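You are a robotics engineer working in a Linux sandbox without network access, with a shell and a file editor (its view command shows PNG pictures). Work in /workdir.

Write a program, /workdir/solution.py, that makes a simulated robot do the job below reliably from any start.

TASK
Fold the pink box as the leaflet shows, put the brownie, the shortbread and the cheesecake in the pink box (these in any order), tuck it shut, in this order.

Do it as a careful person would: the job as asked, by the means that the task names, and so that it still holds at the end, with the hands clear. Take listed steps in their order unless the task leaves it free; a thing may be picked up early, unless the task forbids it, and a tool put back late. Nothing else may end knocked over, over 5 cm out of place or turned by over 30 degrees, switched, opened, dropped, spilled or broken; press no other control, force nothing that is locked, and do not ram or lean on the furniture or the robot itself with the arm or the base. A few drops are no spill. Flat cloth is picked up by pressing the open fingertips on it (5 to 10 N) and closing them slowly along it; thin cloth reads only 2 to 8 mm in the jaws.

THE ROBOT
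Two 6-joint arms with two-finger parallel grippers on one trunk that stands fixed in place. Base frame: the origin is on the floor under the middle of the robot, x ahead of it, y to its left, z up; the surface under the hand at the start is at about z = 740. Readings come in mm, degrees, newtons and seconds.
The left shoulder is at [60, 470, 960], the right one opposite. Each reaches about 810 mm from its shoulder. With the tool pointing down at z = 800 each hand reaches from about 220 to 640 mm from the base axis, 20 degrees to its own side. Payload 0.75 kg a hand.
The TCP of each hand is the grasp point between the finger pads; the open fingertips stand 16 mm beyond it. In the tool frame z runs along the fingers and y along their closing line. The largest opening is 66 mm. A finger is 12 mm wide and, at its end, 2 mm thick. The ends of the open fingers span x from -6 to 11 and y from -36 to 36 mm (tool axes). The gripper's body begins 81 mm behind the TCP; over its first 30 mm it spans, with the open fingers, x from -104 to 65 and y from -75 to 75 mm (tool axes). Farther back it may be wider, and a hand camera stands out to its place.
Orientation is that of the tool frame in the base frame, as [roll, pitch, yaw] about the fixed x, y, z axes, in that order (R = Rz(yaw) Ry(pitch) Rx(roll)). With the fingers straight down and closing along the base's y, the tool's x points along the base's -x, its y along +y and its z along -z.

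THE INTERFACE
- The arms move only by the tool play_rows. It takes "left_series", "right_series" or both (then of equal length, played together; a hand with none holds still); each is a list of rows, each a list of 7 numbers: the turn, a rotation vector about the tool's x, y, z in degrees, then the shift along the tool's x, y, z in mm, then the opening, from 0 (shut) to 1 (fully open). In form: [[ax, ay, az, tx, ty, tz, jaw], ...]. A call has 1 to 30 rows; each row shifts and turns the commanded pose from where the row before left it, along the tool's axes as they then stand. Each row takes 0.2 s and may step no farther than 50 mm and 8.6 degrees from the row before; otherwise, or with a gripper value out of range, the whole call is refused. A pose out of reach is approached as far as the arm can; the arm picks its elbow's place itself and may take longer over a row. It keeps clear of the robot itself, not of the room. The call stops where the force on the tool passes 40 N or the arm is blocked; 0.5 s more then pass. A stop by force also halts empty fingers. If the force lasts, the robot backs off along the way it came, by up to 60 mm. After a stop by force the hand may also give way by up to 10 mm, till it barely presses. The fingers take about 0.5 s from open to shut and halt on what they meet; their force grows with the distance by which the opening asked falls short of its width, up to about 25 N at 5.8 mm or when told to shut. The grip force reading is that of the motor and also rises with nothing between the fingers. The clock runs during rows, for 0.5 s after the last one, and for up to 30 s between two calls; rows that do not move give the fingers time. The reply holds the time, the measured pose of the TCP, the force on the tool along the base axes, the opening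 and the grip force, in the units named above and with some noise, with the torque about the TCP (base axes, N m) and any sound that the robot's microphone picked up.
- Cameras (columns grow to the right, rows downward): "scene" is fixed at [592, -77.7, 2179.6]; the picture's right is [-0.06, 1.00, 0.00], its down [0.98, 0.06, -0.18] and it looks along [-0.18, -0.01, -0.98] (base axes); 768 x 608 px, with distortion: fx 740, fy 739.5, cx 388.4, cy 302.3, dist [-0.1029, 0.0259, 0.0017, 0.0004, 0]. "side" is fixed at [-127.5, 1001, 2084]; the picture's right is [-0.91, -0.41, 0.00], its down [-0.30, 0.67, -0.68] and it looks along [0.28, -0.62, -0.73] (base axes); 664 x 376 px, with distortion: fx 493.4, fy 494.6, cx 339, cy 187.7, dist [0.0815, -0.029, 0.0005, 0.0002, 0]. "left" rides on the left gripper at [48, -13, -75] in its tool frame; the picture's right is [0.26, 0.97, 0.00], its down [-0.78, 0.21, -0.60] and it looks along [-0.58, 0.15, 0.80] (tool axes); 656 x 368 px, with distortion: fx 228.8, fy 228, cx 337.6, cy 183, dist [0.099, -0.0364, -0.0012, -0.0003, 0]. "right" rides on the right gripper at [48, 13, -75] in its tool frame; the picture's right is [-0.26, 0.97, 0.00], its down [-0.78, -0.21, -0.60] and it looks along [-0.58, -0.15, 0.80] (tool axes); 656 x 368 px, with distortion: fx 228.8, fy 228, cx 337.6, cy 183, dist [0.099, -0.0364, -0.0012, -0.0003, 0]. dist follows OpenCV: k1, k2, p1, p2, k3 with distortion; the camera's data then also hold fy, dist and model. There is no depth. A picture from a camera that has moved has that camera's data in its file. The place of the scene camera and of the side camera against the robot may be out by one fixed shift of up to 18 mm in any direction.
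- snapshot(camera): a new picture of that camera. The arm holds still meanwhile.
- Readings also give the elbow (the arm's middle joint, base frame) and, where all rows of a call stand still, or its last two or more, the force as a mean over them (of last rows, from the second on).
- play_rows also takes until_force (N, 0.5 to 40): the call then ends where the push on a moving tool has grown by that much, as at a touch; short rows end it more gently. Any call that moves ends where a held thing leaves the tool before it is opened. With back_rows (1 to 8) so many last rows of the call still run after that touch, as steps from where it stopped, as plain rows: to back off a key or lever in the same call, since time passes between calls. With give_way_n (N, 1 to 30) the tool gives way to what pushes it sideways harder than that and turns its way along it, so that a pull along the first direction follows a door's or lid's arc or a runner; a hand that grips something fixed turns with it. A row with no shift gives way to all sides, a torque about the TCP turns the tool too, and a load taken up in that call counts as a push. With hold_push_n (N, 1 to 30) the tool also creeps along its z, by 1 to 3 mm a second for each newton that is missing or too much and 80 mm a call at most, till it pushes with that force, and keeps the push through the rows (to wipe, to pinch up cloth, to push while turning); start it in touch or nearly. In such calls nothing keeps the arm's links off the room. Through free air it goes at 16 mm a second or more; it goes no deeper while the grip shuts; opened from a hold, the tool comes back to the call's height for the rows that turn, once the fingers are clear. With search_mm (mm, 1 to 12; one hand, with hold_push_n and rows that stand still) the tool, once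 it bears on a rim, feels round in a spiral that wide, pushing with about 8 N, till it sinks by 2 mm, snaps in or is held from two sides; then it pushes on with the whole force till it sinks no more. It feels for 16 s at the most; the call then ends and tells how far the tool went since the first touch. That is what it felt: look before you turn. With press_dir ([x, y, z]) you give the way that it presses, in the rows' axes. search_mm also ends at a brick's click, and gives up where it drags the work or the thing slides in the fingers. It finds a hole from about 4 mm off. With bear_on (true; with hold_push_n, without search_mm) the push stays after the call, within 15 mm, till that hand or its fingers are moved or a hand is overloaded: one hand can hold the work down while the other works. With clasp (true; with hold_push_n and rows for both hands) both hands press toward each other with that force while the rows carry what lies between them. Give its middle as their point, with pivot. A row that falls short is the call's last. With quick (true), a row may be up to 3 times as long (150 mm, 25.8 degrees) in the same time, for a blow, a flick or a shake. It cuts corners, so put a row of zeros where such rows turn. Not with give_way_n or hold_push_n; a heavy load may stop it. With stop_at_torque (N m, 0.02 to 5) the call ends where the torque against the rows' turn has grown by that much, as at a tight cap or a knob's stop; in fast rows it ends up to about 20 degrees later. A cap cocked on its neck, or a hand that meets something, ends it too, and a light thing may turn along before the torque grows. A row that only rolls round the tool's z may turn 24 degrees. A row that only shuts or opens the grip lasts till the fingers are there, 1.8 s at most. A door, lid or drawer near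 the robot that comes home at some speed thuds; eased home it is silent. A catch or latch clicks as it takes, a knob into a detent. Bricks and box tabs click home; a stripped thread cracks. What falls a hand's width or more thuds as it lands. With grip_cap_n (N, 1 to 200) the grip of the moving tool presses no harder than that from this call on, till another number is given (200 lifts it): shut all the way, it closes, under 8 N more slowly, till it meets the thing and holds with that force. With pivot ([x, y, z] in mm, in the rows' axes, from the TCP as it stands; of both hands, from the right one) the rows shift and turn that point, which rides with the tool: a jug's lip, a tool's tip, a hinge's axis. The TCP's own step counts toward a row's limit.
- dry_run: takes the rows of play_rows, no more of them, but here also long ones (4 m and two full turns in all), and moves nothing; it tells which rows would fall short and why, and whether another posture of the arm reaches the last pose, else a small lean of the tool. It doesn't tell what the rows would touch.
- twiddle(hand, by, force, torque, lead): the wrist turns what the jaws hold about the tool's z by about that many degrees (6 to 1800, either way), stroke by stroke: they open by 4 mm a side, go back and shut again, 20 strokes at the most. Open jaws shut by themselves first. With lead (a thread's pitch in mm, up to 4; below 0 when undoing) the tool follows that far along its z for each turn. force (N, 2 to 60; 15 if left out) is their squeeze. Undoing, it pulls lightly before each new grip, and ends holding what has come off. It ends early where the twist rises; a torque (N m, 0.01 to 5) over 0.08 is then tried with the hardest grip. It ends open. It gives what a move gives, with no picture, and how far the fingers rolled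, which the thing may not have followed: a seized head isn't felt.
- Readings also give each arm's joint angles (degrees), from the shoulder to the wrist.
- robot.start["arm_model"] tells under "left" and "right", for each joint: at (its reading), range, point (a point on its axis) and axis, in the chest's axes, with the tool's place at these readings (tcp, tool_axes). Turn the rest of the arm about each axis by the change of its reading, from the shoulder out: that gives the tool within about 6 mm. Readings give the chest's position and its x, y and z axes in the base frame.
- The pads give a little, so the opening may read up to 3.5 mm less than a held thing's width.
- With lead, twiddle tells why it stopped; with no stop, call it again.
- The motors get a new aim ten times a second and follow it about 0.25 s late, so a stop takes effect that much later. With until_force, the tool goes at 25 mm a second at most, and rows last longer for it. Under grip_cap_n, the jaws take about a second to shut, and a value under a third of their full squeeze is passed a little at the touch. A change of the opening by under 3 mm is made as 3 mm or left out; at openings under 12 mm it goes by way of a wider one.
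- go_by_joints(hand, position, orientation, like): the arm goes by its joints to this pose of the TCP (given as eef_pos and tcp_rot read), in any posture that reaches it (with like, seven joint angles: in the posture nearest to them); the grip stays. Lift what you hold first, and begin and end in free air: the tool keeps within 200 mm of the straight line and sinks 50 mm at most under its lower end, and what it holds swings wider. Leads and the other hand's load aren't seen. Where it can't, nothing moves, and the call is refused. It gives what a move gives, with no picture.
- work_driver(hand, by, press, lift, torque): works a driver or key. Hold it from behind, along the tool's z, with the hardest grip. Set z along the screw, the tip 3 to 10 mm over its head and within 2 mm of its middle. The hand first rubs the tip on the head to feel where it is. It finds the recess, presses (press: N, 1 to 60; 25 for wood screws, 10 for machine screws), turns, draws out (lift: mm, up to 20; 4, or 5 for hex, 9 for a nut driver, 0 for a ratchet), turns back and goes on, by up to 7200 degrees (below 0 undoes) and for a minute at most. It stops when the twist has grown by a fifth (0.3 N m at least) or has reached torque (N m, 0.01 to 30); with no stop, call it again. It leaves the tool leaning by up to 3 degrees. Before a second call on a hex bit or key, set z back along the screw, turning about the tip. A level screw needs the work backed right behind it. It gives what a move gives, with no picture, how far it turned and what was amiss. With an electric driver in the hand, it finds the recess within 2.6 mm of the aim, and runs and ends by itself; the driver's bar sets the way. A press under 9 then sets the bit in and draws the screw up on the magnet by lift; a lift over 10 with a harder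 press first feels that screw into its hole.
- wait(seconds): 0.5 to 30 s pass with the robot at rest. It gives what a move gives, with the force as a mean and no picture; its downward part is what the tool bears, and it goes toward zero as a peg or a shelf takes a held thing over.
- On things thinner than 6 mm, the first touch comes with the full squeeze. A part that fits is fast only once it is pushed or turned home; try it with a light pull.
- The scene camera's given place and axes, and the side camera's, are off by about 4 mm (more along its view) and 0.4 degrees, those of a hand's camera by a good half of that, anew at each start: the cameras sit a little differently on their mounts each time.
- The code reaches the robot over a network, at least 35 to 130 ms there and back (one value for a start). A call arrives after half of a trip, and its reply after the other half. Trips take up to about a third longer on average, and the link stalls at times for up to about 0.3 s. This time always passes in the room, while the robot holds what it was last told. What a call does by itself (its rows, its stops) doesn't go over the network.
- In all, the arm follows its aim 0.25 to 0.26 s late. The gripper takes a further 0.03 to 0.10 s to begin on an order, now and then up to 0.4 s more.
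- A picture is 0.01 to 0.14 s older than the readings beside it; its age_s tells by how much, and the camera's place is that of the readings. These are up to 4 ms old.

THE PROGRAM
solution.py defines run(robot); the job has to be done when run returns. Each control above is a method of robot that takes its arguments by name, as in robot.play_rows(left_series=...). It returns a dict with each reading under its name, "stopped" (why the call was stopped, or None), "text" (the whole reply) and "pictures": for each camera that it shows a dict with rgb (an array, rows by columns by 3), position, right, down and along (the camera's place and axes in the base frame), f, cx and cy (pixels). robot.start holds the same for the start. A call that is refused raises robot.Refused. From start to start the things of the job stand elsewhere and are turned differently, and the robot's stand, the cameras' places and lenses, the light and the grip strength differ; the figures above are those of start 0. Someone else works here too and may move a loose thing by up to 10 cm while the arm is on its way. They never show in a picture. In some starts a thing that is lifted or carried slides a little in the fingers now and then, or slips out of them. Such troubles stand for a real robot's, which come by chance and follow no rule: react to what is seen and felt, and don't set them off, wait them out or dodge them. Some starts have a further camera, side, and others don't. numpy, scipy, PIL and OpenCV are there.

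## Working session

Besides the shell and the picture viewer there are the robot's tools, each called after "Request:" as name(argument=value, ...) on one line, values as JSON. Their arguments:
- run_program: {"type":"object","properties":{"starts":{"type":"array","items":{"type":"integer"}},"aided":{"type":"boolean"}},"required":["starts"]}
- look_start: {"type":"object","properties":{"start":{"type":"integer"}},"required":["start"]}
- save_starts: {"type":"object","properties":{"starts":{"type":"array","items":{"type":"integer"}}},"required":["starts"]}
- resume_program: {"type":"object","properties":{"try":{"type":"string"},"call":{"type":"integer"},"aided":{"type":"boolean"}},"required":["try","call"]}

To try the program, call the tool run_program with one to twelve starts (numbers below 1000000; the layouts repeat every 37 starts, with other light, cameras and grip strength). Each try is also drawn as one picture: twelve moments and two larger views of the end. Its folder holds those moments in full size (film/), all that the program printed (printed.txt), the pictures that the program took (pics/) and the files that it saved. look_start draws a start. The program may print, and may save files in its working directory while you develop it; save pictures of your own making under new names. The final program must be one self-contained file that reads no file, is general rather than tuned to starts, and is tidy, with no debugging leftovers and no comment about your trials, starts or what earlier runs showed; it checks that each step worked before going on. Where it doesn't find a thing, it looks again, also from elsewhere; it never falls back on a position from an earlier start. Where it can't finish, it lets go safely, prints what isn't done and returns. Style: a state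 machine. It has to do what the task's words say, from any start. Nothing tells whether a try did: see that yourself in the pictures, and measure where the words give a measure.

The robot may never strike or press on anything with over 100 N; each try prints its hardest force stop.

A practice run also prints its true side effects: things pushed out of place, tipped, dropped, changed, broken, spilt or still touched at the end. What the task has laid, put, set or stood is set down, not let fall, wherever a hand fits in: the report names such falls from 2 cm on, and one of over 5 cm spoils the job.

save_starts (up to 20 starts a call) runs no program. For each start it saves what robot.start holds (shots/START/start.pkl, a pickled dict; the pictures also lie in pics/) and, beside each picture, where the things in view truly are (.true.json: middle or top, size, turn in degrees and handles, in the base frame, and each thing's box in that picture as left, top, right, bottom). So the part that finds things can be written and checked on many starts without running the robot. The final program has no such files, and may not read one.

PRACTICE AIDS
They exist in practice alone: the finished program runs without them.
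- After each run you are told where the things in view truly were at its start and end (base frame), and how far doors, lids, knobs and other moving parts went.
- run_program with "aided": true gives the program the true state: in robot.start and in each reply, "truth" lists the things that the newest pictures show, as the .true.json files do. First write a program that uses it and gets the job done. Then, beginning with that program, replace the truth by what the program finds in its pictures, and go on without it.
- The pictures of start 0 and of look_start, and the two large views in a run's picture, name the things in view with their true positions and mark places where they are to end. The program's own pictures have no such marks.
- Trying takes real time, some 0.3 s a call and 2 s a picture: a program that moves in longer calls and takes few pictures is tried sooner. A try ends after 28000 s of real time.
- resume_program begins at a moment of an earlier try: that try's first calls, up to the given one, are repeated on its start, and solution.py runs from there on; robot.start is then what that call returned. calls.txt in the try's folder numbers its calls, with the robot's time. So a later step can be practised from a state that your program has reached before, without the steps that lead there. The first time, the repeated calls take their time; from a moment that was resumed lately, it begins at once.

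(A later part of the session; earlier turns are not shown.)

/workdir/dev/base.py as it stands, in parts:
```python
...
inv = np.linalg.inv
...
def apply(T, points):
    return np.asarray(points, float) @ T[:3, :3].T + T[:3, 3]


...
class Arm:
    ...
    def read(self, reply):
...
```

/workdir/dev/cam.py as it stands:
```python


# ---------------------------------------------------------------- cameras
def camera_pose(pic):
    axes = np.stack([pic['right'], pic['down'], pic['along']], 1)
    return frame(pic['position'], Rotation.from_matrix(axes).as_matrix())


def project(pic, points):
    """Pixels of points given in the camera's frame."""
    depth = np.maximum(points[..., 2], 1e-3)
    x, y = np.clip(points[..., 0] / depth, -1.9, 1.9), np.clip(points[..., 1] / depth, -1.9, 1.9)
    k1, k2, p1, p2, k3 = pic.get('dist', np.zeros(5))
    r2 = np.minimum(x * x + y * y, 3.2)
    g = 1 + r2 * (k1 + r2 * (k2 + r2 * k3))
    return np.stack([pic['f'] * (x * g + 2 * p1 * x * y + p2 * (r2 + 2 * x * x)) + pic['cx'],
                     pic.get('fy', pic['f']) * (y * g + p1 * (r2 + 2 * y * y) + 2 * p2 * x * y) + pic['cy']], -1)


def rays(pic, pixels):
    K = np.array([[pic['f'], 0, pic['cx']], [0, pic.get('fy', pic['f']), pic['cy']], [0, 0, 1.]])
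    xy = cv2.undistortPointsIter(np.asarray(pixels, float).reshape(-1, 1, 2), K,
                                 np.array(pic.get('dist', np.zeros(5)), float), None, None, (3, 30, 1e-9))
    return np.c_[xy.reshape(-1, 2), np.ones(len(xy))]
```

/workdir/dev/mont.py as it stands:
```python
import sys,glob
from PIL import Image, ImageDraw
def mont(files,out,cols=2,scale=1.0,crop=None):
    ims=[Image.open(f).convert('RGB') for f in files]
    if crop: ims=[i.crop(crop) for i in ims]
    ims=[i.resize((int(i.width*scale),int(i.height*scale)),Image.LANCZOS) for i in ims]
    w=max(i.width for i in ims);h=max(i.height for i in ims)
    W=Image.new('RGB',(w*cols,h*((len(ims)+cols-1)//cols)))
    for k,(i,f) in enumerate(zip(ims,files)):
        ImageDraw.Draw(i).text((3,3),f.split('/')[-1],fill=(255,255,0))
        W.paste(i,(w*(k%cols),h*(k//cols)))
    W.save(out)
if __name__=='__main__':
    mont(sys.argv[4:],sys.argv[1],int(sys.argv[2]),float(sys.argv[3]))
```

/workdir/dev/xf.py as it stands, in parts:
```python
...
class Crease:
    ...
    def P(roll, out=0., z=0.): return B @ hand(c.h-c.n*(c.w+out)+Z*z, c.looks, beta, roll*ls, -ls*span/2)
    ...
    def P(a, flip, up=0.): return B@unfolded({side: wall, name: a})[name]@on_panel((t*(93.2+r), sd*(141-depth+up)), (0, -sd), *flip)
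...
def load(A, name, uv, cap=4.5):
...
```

```bash
cd /workdir; ls runs/*/pics/*right.png runs/*/pics/*left.png | awk -F/ '{print $2}' | uniq -c | tr '\n' ' '; ls runs/053_start23/pics runs/022_start23/pics | tr '\n' ' '; python3 dev/mont.py pics/t.png 2 1 $(ls runs/053_start23/pics/*right.png runs/053_start23/pics/*left.png) $(ls runs/022_start23/pics/*right.png | sed -n '2p;5p')
```

```text
      8 003_start0      46 004_start14      46 004_start8       2 005_start8      18 006_start18       2 007_start18       2 008_start18      24 009_start18       5 010_start18       2 011_start18       6 012_start18       4 013_start18       1 014_start18       1 016_start18       3 018_start18       4 019_start18       4 020_start18      18 022_start23       2 023_start23       2 043_start23       4 051_start23       2 053_start23       2 057_start23 runs/022_start23/pics: 000_left.json 000_left.png 000_right.json 000_right.png 000_scene.json 000_scene.png 000_side.json 000_side.png 003_right.json 003_right.png 006_right.json 006_right.png 008_right.json 008_right.png 010_right.json 010_right.png 013_right.json 013_right.png 015_right.json 015_right.png 017_right.json 017_right.png 020_right.json 020_right.png 025_left.json 025_left.png 028_left.json 028_left.png 030_left.json 030_left.png 032_left.json 032_left.png 035_left.json 035_left.png 037_left.json 037_left.png 039_left.json 039_left.png 042_left.json 042_left.png  runs/053_start23/pics: 330_right.json 330_right.png 331_left.json 331_left.png 
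```

View /workdir/pics/t.png

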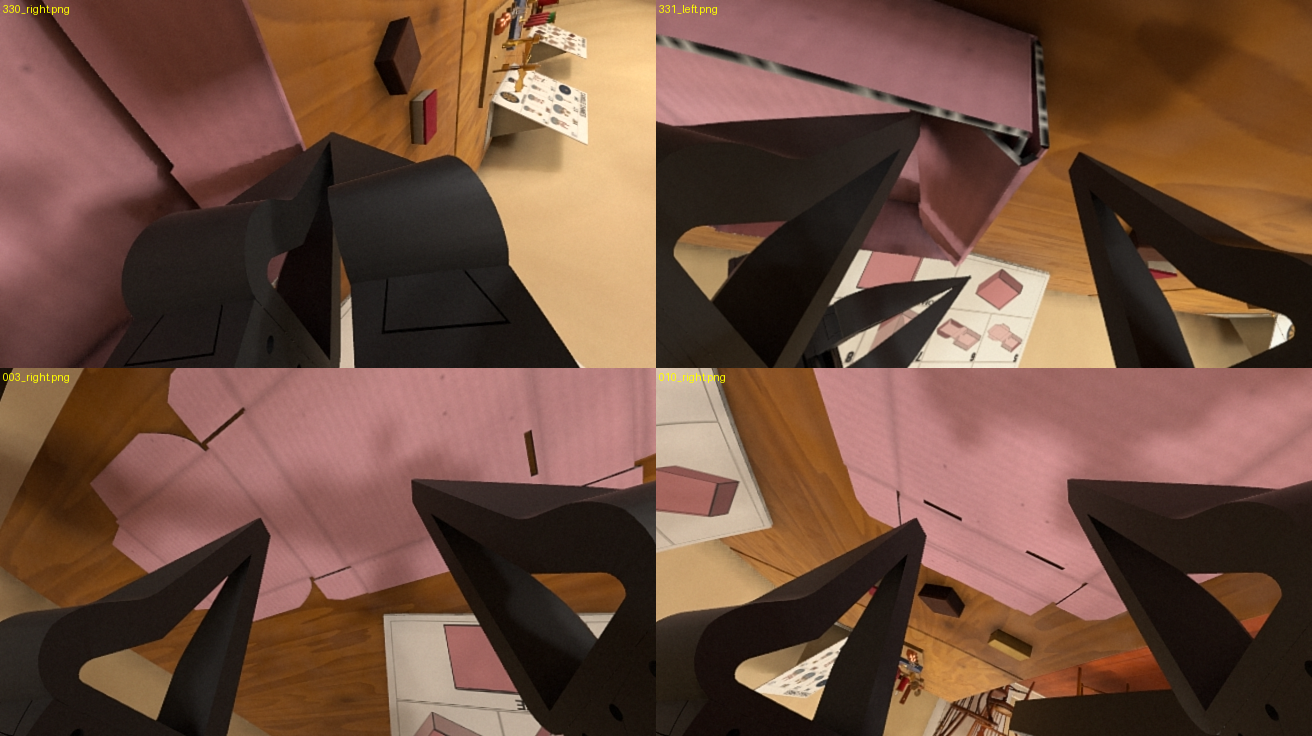

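```bash
cd /workdir; python3 - <<'EOF'
import json
T=json.load(open('shots/3/pics/000_scene.true.json'))
print(T.keys())
for t in T['things']:
    if not t['name'].startswith('pink box '): print(t)
EOF
cat > dev/g5.py <<'EOF'
import pickle,json
for f in ('base','cam','box'): exec(open(f'/workdir/dev/{f}.py').read())
np.set_printoptions(precision=2,suppress=True,linewidth=200)
from collections import defaultdict
C=defaultdict(list)
for s in range(37):
    st=pickle.load(open(f'shots/{s}/start.pkl','rb')); pic=st['pictures']['scene']; im=pic['rgb'].astype(float)
    th={t['name']:t for t in json.load(open(f'shots/{s}/pics/000_scene.true.json'))['things']}
    f=im+2; bg=f[...,2]/f[...,1]; rg=f[...,0]/f[...,1]
    G=np.stack([*np.meshgrid(np.arange(330,600,6.),np.arange(-650,280,6.)),np.full((155,45),740.)],-1).reshape(-1,3)
    uv=project(pic,apply(inv(camera_pose(pic)),G)).round().astype(int); ok=(uv>=0).all(1)&(uv<im.shape[1::-1]).all(1); P=im[uv[ok,1],uv[ok,0]]
    w=np.median(P[(P[:,2]<.72*P[:,1])&(P[:,0]>1.2*P[:,1])],0); p=np.median(P[(P[:,2]>.85*P[:,1])&(P[:,0]>1.13*P[:,1])&(P[:,2]>50)],0)
    out=[s,w,p]
    for n in ('brownie','shortbread','cheesecake'):
        if n not in th: continue
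        l,t,r,b=th[n]['box']; c=np.median(im[int((t+b)/2)-4:int((t+b)/2)+5,int((l+r)/2)-4:int((l+r)/2)+5].reshape(-1,3),0); out.append(c); C[n].append(np.log((c+4)/(w+4)))
    if s%3==0: print(*out)
    C['pink'].append(np.log((p+4)/(w+4)))
for n,v in C.items():
    v=np.array(v); F=np.c_[v[:,0],v[:,1]-v[:,0],v[:,2]-v[:,0]]; print(n,len(v),np.percentile(F,[15,50,85],axis=0).T.tolist() and np.percentile(F,[15,50,85],axis=0).T.ravel())
EOF
python3 dev/g5.py
```

```text
dict_keys(['time_s', 'things'])
{'name': 'pink box', 'centre': [353.0, -283.0, 741.0], 'size': [183.0, 193.0, 3.0], 'yaw': 177.0, 'tilt': 0, 'foot_top_z': [740.0, 743.0], 'box': [365, 284, 503, 409]}
{'name': 'brownie', 'centre': [332.0, 76.0, 751.0], 'size': [50.0, 50.0, 22.0], 'yaw': 149.0, 'tilt': 0, 'foot_top_z': [740.0, 762.0], 'box': [253, 242, 288, 277]}
{'name': 'shortbread', 'centre': [510.0, 84.0, 749.0], 'size': [65.0, 40.0, 19.0], 'yaw': -118.0, 'tilt': 0, 'foot_top_z': [740.0, 759.0], 'box': [300, 172, 333, 208]}
{'name': 'cheesecake', 'centre': [572.0, -79.0, 751.0], 'size': [65.0, 42.0, 23.0], 'yaw': -32.0, 'tilt': 0, 'foot_top_z': [740.0, 763.0], 'box': [382, 185, 420, 219]}
0 [143.  86.  40.] [210. 150. 153.] [82. 50. 36.] [171. 130.  63.] [130.  33.  40.]
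3 [121.  68.  25.] [185. 125. 122.] [76. 43. 28.] [172. 127.  62.] [117.  29.  34.]
6 [167. 103.  42.] [247. 183. 187.] [104.  67.  50.] [241. 195. 104.] [165.  47.  56.]
9 [119.  66.  22.] [187. 125. 120.] [74. 42. 28.] [171. 125.  59.] [123.  31.  33.]
12 [134.  82.  45.] [191. 132. 135.] [75. 46. 32.] [146. 104.  51.] [118.  28.  35.]
15 [166.  98.  39.] [242. 167. 156.] [105.  65.  45.] [229. 175.  84.] [157.  40.  45.]
18 [115.  67.  26.] [184. 130. 130.] [78. 48. 33.] [183. 141.  70.] [124.  32.  37.]
21 [144.  84.  32.] [220. 154. 148.] [85. 52. 36.] [208. 162.  80.] [144.  36.  42.]
24 [149.  94.  40.] [225. 171. 174.] [100.  66.  49.] [218. 181.  97.] [156.  42.  52.]
27 [144.  80.  30.] [210. 140. 134.] [89. 50. 33.] [212. 157.  78.] [150.  36.  41.]
30 [121.  69.  26.] [187. 131. 129.] [78. 47. 32.] [186. 144.  74.] [135.  31.  38.]
33 [109.  61.  20.] [169. 114. 105.] [62. 36. 21.] [153. 118.  56.] [94. 22. 24.]
36 [142.  81.  36.] [213. 146. 143.] [88. 51. 34.] [209. 158.  80.] [136.  33.  38.]
brownie 37 [-0.55 -0.49 -0.41  0.02  0.04  0.06  0.48  0.55  0.62]
shortbread 37 [0.22 0.35 0.4  0.23 0.26 0.28 0.39 0.47 0.54]
cheesecake 37 [-0.1   0.    0.06 -0.82 -0.79 -0.74  0.17  0.24  0.31]
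pink 37 [0.38 0.41 0.44 0.16 0.17 0.18 0.95 1.03 1.08]
```

```bash
cd /workdir; ls; ls dev; wc -l dev/*.py; cat dev/mk.sh; cat dev/base.py
```

```text
__pycache__
dev
pics
runs
shots
solution.py
start0
a1.py
a2.py
a3.py
a4.py
base.py
box.py
cam.py
coll.py
devtools.py
dq.py
dr.py
dy.py
e1.py
e10.py
e2.py
e3.py
e4.py
e5.py
e6.py
e7.py
e8.py
e9.py
f1.py
f10.py
f11.py
f12.py
f13.py
f14.py
f15.py
f16.py
f17.py
f18.py
f19.py
f2.py
f20.py
f21.py
f22.py
f3.py
f4.py
f5.py
f6.py
f7.py
f8.py
f9.py
flat.py
g1.py
g2.py
g3.py
g4.py
g5.py
geo.py
kin.py
kinlib.py
lib0.py
med.py
mk.sh
mock.py
mont.py
opt.py
rect.py
rig.py
s1.py
s2.py
s3.py
s4.py
s5.py
s6.py
s7.py
s8.py
top.py
vis0.py
xf.py
xp.py
    12 dev/a1.py
    37 dev/a2.py
    15 dev/a3.py
    15 dev/a4.py
   167 dev/base.py
    67 dev/box.py
    24 dev/cam.py
    31 dev/coll.py
    40 dev/devtools.py
    10 dev/dq.py
    12 dev/dr.py
     9 dev/dy.py
    16 dev/e1.py
    19 dev/e10.py
    18 dev/e2.py
    21 dev/e3.py
    31 dev/e4.py
    20 dev/e5.py
    25 dev/e6.py
    30 dev/e7.py
    30 dev/e8.py
    20 dev/e9.py
    14 dev/f1.py
    11 dev/f10.py
    18 dev/f11.py
    12 dev/f12.py
    10 dev/f13.py
    11 dev/f14.py
    10 dev/f15.py
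    17 dev/f16.py
    12 dev/f17.py
    17 dev/f18.py
    15 dev/f19.py
     8 dev/f2.py
    31 dev/f20.py
    14 dev/f21.py
    12 dev/f22.py
    15 dev/f3.py
     8 dev/f4.py
     8 dev/f5.py
     9 dev/f6.py
     9 dev/f7.py
     7 dev/f8.py
    14 dev/f9.py
    70 dev/flat.py
    17 dev/g1.py
     8 dev/g2.py
     9 dev/g3.py
    32 dev/g4.py
    20 dev/g5.py
    26 dev/geo.py
    12 dev/kin.py
    18 dev/kinlib.py
    64 dev/lib0.py
    33 dev/med.py
    33 dev/mock.py
    14 dev/mont.py
    43 dev/opt.py
    17 dev/rect.py
   131 dev/rig.py
    39 dev/s1.py
    35 dev/s2.py
    23 dev/s3.py
    18 dev/s4.py
    31 dev/s5.py
    13 dev/s6.py
    16 dev/s7.py
    16 dev/s8.py
    17 dev/top.py
    72 dev/vis0.py
   378 dev/xf.py
    14 dev/xp.py
  2170 total
#!/bin/bash
cd /workdir/dev; cat base.py cam.py rig.py box.py flat.py devtools.py "$@" > ../solution.py; python3 -m py_compile ../solution.py
import re

import numpy as np
import cv2
from scipy.optimize import least_squares
from scipy.spatial.transform import Rotation

# ---------------------------------------------------------------- geometry
inv = np.linalg.inv
norm = np.linalg.norm
HANDS = ('left', 'right')
X, Y, Z = np.eye(3)


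def rotm(degrees):
    return Rotation.from_rotvec(np.radians(degrees)).as_matrix()


def rotvec(R):
    return np.degrees(Rotation.from_matrix(R).as_rotvec())


def cos(a):
    return np.cos(np.radians(a))


def sin(a):
    return np.sin(np.radians(a))


def heading(v):
    return np.degrees(np.arctan2(v[1], v[0]))


def wrap(a, period=360.):
    return (a + period / 2) % period - period / 2


def Ry(a):
    c, s = cos(a), sin(a)
    return np.array([[c, 0, s], [0, 1, 0], [-s, 0, c]])


def Rz(a):
    c, s = cos(a), sin(a)
    return np.array([[c, -s, 0], [s, c, 0], [0, 0, 1]])


def frame(p=(0, 0, 0), R=np.eye(3)):
    T = np.eye(4)
    T[:3, :3], T[:3, 3] = R, p
    return T


def apply(T, points):
    return np.asarray(points, float) @ T[:3, :3].T + T[:3, 3]


def twist(x):
    return frame(x[:3], rotm(x[3:]))


def untwist(T):
    return np.r_[T[:3, 3], rotvec(T[:3, :3])]


def shifted(T, d):
    return frame(d) @ T


def between(A, B, t):
    return frame(A[:3, 3] + t * (B[:3, 3] - A[:3, 3]), A[:3, :3] @ rotm(t * rotvec(A[:3, :3].T @ B[:3, :3])))


def tool(p, jaw_heading, lean_heading=0., lean=0.):
    """Fingertip pose at p. The hand camera looks toward jaw_heading (the jaws close across that),
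    and the fingers point `lean` degrees off straight down, toward lean_heading."""
    R = Rz(lean_heading) @ Ry(-lean) @ Rz(jaw_heading - lean_heading) @ np.diag([-1., 1, -1])
    return frame(p, R)


# ---------------------------------------------------------------- arms
TIP = 16.                                   # fingertips beyond the TCP
UPPER, FORE, WRIST = np.array([59.5, 0, 300.]), 300., 199.7 + TIP
Q_MIN = np.array([-175., -104, 2, -175, -105, -175])
Q_MAX = np.array([175., 70, 178, 175, 126, 175])
FRICTION = np.array([.22, .6, .48, .2, .2, .2])      # dead band of each joint, degrees
STIFFNESS = np.array([90., 280, 240, 55, 100, 20])      # N m / rad
MAX_JAW = 66.


class Arm:
    """Kinematics of one arm, with the offsets between its motors' readings and its true joints."""

    def __init__(self, name):
        self.name = name
        self.side = 1. if name == 'right' else -1.
        self.shoulder = np.array([60., -470 * self.side, 960.])
        self.offset = np.zeros(6)
        self.mount = None                   # camera in the fingertip frame
        self.given_mount = None
        self.aim = None                     # pose last commanded, in the motors' terms
        self.goal = None                    # true pose last wanted
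        self.lead = np.zeros(6)             # how far the aim runs ahead, against friction
        self.bias = np.zeros(6)
        self.jaw = 1.
        self.push = np.zeros(3)             # force that the fingertips are to press with
        self.q = None

    def fk(self, q):
        turn = Rz(self.side * q[0])
        fore = turn @ Ry(q[1] + q[2])
        R = fore @ Rz(self.side * q[3]) @ Ry(q[4]) @ Rz(self.side * q[5])
        return frame(self.shoulder + turn @ Ry(q[1]) @ UPPER + FORE * fore[:, 2] + WRIST * R[:, 2], R)

    def ik(self, T):
        w = T[:3, 3] - WRIST * T[:3, 2] - self.shoulder
        r, upper = np.hypot(w[0], w[1]), norm(UPPER)
        c = (w @ w - upper ** 2 - FORE ** 2) / (2 * upper * FORE)
        if abs(c) > 1:
            return None
        bend, crank = np.arccos(c), np.arctan2(UPPER[0], UPPER[2])
        lift = np.arctan2(r, w[2]) - np.arctan2(FORE * np.sin(bend), upper + FORE * np.cos(bend))
        q1, q2, q3 = heading(w), np.degrees(lift - crank), np.degrees(bend + crank)
        W = (Rz(q1) @ Ry(q2 + q3)).T @ T[:3, :3]
        q5 = np.degrees(np.arccos(np.clip(W[2, 2], -1, 1)))
        return np.array([self.side * q1, q2, q3, self.side * heading(W[:2, 2]), q5,
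                         self.side * heading([-W[2, 0], W[2, 1]])])

    def jacobian(self, q):
        """Fingertip millimetres per joint degree."""
        p = self.fk(q)[:3, 3]
        return np.stack([(self.fk(q + .01 * e)[:3, 3] - p) / .01 for e in np.eye(6)], 1)

    def wind_up(self, q, force):
        """Degrees by which the joints' aims must run ahead to press with this force."""
        if not np.any(force):
            return np.zeros(6)
        return np.degrees(np.degrees(self.jacobian(q).T @ force) / 1000 / STIFFNESS)

    def force_of(self, q, ahead):
        """Force that the motors add at the fingertips where their aims run this far ahead."""
        R = self.fk(q)[:3, :3]
        turns = np.stack([rotvec(self.fk(q + .01 * e)[:3, :3] @ R.T) / .01 for e in np.eye(6)], 1)
        J = np.vstack([np.degrees(self.jacobian(q)) / 1000, turns])
        return np.linalg.solve(J.T, STIFFNESS * np.radians(ahead))[:3]

    def room(self, T):
        """Degrees to the nearest joint limit or singular posture; negative where T is out of reach."""
        q = self.ik(T)
        if q is None:
            return -99.
        q = q - self.offset
        return min((q - Q_MIN).min(), (Q_MAX - q).min(), (q[2] - 20) / 2, (q[4] - 8) / 2, 130 - abs(q[3]))

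    def read(self, reply):
        R = Rotation.from_euler('xyz', reply[self.name + '_tcp_rot'], degrees=True).as_matrix()
        self.reading = frame(reply[self.name + '_eef_pos'], R) @ frame((0, 0, TIP))
        q = self.ik(self.reading)
        self.q = np.delete(np.array(reply[self.name + '_joint angles'], float), 2) if q is None else q
        self.width = reply[self.name + '_grip_width']
        self.force = np.array(reply[self.name + '_force'], float)
        self.torque = np.array(reply[self.name + '_ft_torque'], float)

    @property
    def pose(self):
        return self.fk(self.q + self.offset)
```

```bash
cd /workdir; cat dev/cam.py dev/rig.py dev/box.py
```

```text
# ---------------------------------------------------------------- cameras
def camera_pose(pic):
    axes = np.stack([pic['right'], pic['down'], pic['along']], 1)
    return frame(pic['position'], Rotation.from_matrix(axes).as_matrix())


def project(pic, points):
    """Pixels of points given in the camera's frame."""
    depth = np.maximum(points[..., 2], 1e-3)
    x, y = np.clip(points[..., 0] / depth, -1.9, 1.9), np.clip(points[..., 1] / depth, -1.9, 1.9)
    k1, k2, p1, p2, k3 = pic.get('dist', np.zeros(5))
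    r2 = np.minimum(x * x + y * y, 3.2)
    g = 1 + r2 * (k1 + r2 * (k2 + r2 * k3))
    return np.stack([pic['f'] * (x * g + 2 * p1 * x * y + p2 * (r2 + 2 * x * x)) + pic['cx'],
                     pic.get('fy', pic['f']) * (y * g + p1 * (r2 + 2 * y * y) + 2 * p2 * x * y) + pic['cy']], -1)


def rays(pic, pixels):
    K = np.array([[pic['f'], 0, pic['cx']], [0, pic.get('fy', pic['f']), pic['cy']], [0, 0, 1.]])
    xy = cv2.undistortPointsIter(np.asarray(pixels, float).reshape(-1, 1, 2), K,
                                 np.array(pic.get('dist', np.zeros(5)), float), None, None, (3, 30, 1e-9))
    return np.c_[xy.reshape(-1, 2), np.ones(len(xy))]


class Trouble(Exception):
    """A step could not be done."""


class Rig:
    """Moves both arms through true fingertip poses, and takes pictures."""

    def __init__(self, robot):
        self.robot = robot
        self.arms = {name: Arm(name) for name in HANDS}
        self.left, self.right = self.arms['left'], self.arms['right']
        self.take(robot.start)
        for arm in self.arms.values():
            arm.aim, arm.goal, arm.jaw = arm.reading, arm.pose, min(1., arm.width / MAX_JAW)
            if arm.name in robot.start.get('pictures', {}):
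                arm.mount = arm.given_mount = inv(arm.reading) @ camera_pose(robot.start['pictures'][arm.name])

    def take(self, reply):
        self.reply = reply
        for arm in self.arms.values():
            arm.read(reply)

    def picture(self, camera):
        return self.robot.snapshot(camera=camera)['pictures'][camera]

    @staticmethod
    def sampled(arm, way, step, turn):
        """The way cut into short steps. Its points are poses, or (pose, opening) or (pose, opening, force)."""
        A, jaw_a, push_a, out = arm.goal, arm.jaw, arm.push, []
        for point in way:
            B, jaw_b, push_b = ((point if isinstance(point, tuple) else (point,)) + (None, None))[:3]
            jaw_b = jaw_a if jaw_b is None else jaw_b
            push_b = np.zeros(3) if push_b is None else np.asarray(push_b, float)
            tcp = frame((0, 0, -TIP))
            far = max(norm((B - A)[:3, 3]), norm(((B - A) @ tcp)[:3, 3]), norm(push_b - push_a))
            n = int(max(1, np.ceil(far / step - 1e-6), np.ceil(norm(rotvec(A[:3, :3].T @ B[:3, :3])) / turn - 1e-6)))
            out += [(between(A, B, t), jaw_a + (jaw_b - jaw_a) * t, push_a + (push_b - push_a) * t)
                    for t in np.arange(1, n + 1) / n]
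            A, jaw_a, push_a = B, jaw_b, push_b
        return out

    @staticmethod
    def aims(arm, path):
        """Motor aims for the path: each joint's aim leads by its dead band in the way it moves."""
        q_was, lead, out = arm.ik(arm.goal), arm.lead, []
        for T, jaw, push in path:
            q = arm.ik(T)
            if q is None or (q - arm.offset > Q_MAX - 1).any() or (q - arm.offset < Q_MIN + 1).any():
                raise Trouble('the %s arm cannot reach %s' % (arm.name, np.round(T[:3, 3])))
            lead = np.clip(lead + 4 * (q - q_was), -FRICTION, FRICTION)
            firm = np.clip((-push[2] - 8) / 10, 0, 1)
            force = push - firm * arm.force_of(q, lead)[2] * Z if firm else push
            out.append((arm.fk(q - arm.offset + arm.bias + lead + arm.wind_up(q, force)), jaw, T, lead, push))
            q_was = q
        return out

    def play(self, plans, **options):
        """Sends the aims as rows. False if a call was stopped by force."""
        count = max(len(plan) for plan in plans.values())
        todo = [{arm: plan[min(i, len(plan) - 1)] for arm, plan in plans.items()} for i in range(count)]
        while todo:
            series, reached = {arm.name + '_series': [] for arm in plans}, []
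            while len(reached) < 30 and len(todo) > (reached[-1] if reached else 0):
                i = reached[-1] if reached else 0
                size = max(np.max(norm(self.row(arm.aim, todo[i][arm][0], 0)[:6].reshape(2, 3), axis=1) / (8.4, 48))
                           for arm in plans)
                n = max(1, int(np.ceil(size)))
                for arm in plans:
                    aim, arm.jaw, arm.goal, arm.lead, arm.push = todo[i][arm]
                    aim = between(arm.aim, aim, 1 / n)
                    series[arm.name + '_series'].append(self.row(arm.aim, aim, arm.jaw).tolist())
                    arm.aim = aim
                reached.append(i + (n == 1))
            self.take(self.robot.play_rows(**series, **options))
            stopped = self.reply['stopped']
            if stopped and 'left the tool' in stopped and not options.get('laden'):
                row = re.search(r'row (\d+)', stopped)
                for arm in plans:
                    arm.aim = arm.reading
                todo = todo[min(reached[int(row.group(1)) - 1] if row else reached[-1], len(todo) - 1):]
            elif stopped or 'out of reach' in self.reply['text']:
                self.lost(plans)
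                return False
            else:
                todo = todo[reached[-1]:]
        return True

    def lost(self, arms):
        print('   STOP', self.reply['stopped'], [l for l in self.reply['text'].split('\n') if 'reach' in l])
        for arm in arms:
            arm.aim, arm.goal, arm.lead, arm.push = arm.reading, arm.pose, np.zeros(6), np.zeros(3)

    @staticmethod
    def row(A, B, jaw):
        tcp = frame((0, 0, -TIP))
        D = inv(A @ tcp) @ B @ tcp
        return np.r_[rotvec(D[:3, :3]), D[:3, 3], np.clip(jaw, 0, 1)]

    def move(self, ways, step=32., turn=7., rest=0, **options):
        """Each arm follows its way; `step` and `turn` are the most per row."""
        plans = {}
        for arm, way in ways.items():
            path = self.sampled(arm, way, step, turn)
            plans[arm] = self.aims(arm, path + path[-1:] * rest)
        return self.play(plans, **options)

    def travel(self, ways, **options):
        """A move that ends in free air; what it misses its goal by corrects the later aims."""
        done = self.move(ways, **options)
        if done:
            for arm in ways:
                arm.bias = arm.bias + .5 * np.clip(arm.ik(arm.goal) - arm.offset - arm.q, -1.5, 1.5)
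        return done

    def settle(self, *arms, within=1., tries=3):
        """Takes up what is left between goal and true pose, in free air."""
        for _ in range(tries):
            plans = {}
            for arm in arms:
                if norm((arm.goal - arm.pose)[:3, 3]) > within:
                    wanted = arm.ik(arm.goal) - arm.offset
                    miss = wanted - arm.q
                    same = (miss * arm.lead > 0) & (abs(arm.lead) > .8 * FRICTION)
                    lead = np.where(abs(miss) > .07, np.sign(miss) * FRICTION * .85, arm.lead * .7)
                    arm.bias = arm.bias + np.where(same, .6, .25) * np.clip(miss, -1, 1)
                    plans[arm] = [(arm.fk(wanted + arm.bias + lead), arm.jaw, arm.goal, lead, arm.push)] * 2
            if not plans:
                return
            self.play(plans)


# ---------------------------------------------------------------- the box
# Box frame: origin under the middle of the base, u (x) toward the front wall, v (y) across, z up.
TABLE = 740.
CARD = 3.


def mirrored(half):
    return half + [(u, -v) for u, v in half[::-1]]


class Panel:
    """A flat piece of the blank. It turns up about a crease through `pivot`, from which it lies toward `out`."""

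    def __init__(self, parent, pivot, out, outline):
        self.parent, self.pivot, self.out = parent, np.r_[pivot, CARD / 2], np.r_[out, 0.]
        self.outline = np.array(outline, float)
        if cv2.contourArea(self.outline.astype(np.float32), True) < 0:
            self.outline = self.outline[::-1]

    def hinge(self, angle):
        return frame(self.pivot) @ frame(R=rotm(angle * np.cross(self.out, Z))) @ frame(-self.pivot)


def blank():
    panels = {
        'base': Panel(None, (0, 0), (0, 0), mirrored([(96.6, 91.5), (-96.6, 91.5)])),
        'front': Panel('base', (96.6, 0), (1, 0), mirrored([(147.7, 92), (96.6, 92)])),
        'rim': Panel('front', (147.7, 0), (1, 0), mirrored([(154.4, 88.5), (147.7, 88.5)])),
        'inner': Panel('rim', (154.4, 0), (1, 0), mirrored([(203.3, 32.5), (206.3, 34.5), (206.3, 66), (203.3, 68),
                                                            (203.3, 86), (154.4, 88.5)])),
        'back': Panel('base', (-96.6, 0), (-1, 0), mirrored([(-96.6, 92), (-147.7, 92)])),
        'lid': Panel('back', (-147.7, 0), (-1, 0), mirrored([(-147.7, 87.2), (-331, 87.2)])),
        'flap': Panel('lid', (-331, 0), (-1, 0), mirrored([(-331, 83), (-374.5, 70.5)]))}
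    for name, s in (('far', -1), ('near', 1)):
        panels[name + ' side'] = Panel('base', (0, 91.5 * s), (0, s), np.array(
            [(93.2, 91.5), (93.2, 142.7), (-93.2, 142.7), (-93.2, 91.5)]) * (1, s))
        panels[name + ' wing'] = Panel('lid', (0, 87.2 * s), (0, s), np.array(
            [(-155, 87.2), (-156, 95), (-162, 105), (-178, 118), (-202, 130.5), (-308, 130.5), (-325, 87.2)]) * (1, s))
        for end, t in (('front', 1), ('back', -1)):
            panels['%s %s ear' % (name, end)] = Panel(name + ' side', (93.2 * t, 0), (t, 0), np.array(
                [(93.2, 94.5), (152.3, 94.5), (152.3, 131), (132.5, 141), (93.2, 141)]) * (t, s))
    return panels


PANELS = blank()


def unfolded(angles):
    """Where each panel lies in the box frame, for these crease angles."""
    poses = {}
    for name, panel in PANELS.items():
        poses[name] = poses[panel.parent] @ panel.hinge(angles.get(name, 0.)) if panel.parent else np.eye(4)
    return poses


# ---------------------------------------------------------------- hand poses at the box
CHISEL = (-2., 10.3)                        # a fingertip's edge, along the tool's x


def hand(p, looks, lean=0., roll=0., y=0.):
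    """Pose with the lowest fingertip corner at p. The camera looks toward the heading `looks`; the fingers point
    `lean` degrees toward that heading and `roll` degrees to its left; the finger is `y` left of the middle."""
    R = Rz(looks) @ rotm([roll, 0, 0]) @ Ry(-lean) @ np.diag([-1., 1, -1])
    x = np.interp(lean, (-4, 4), CHISEL)
    return frame(p, R) @ frame((-x, -y, 0))
```

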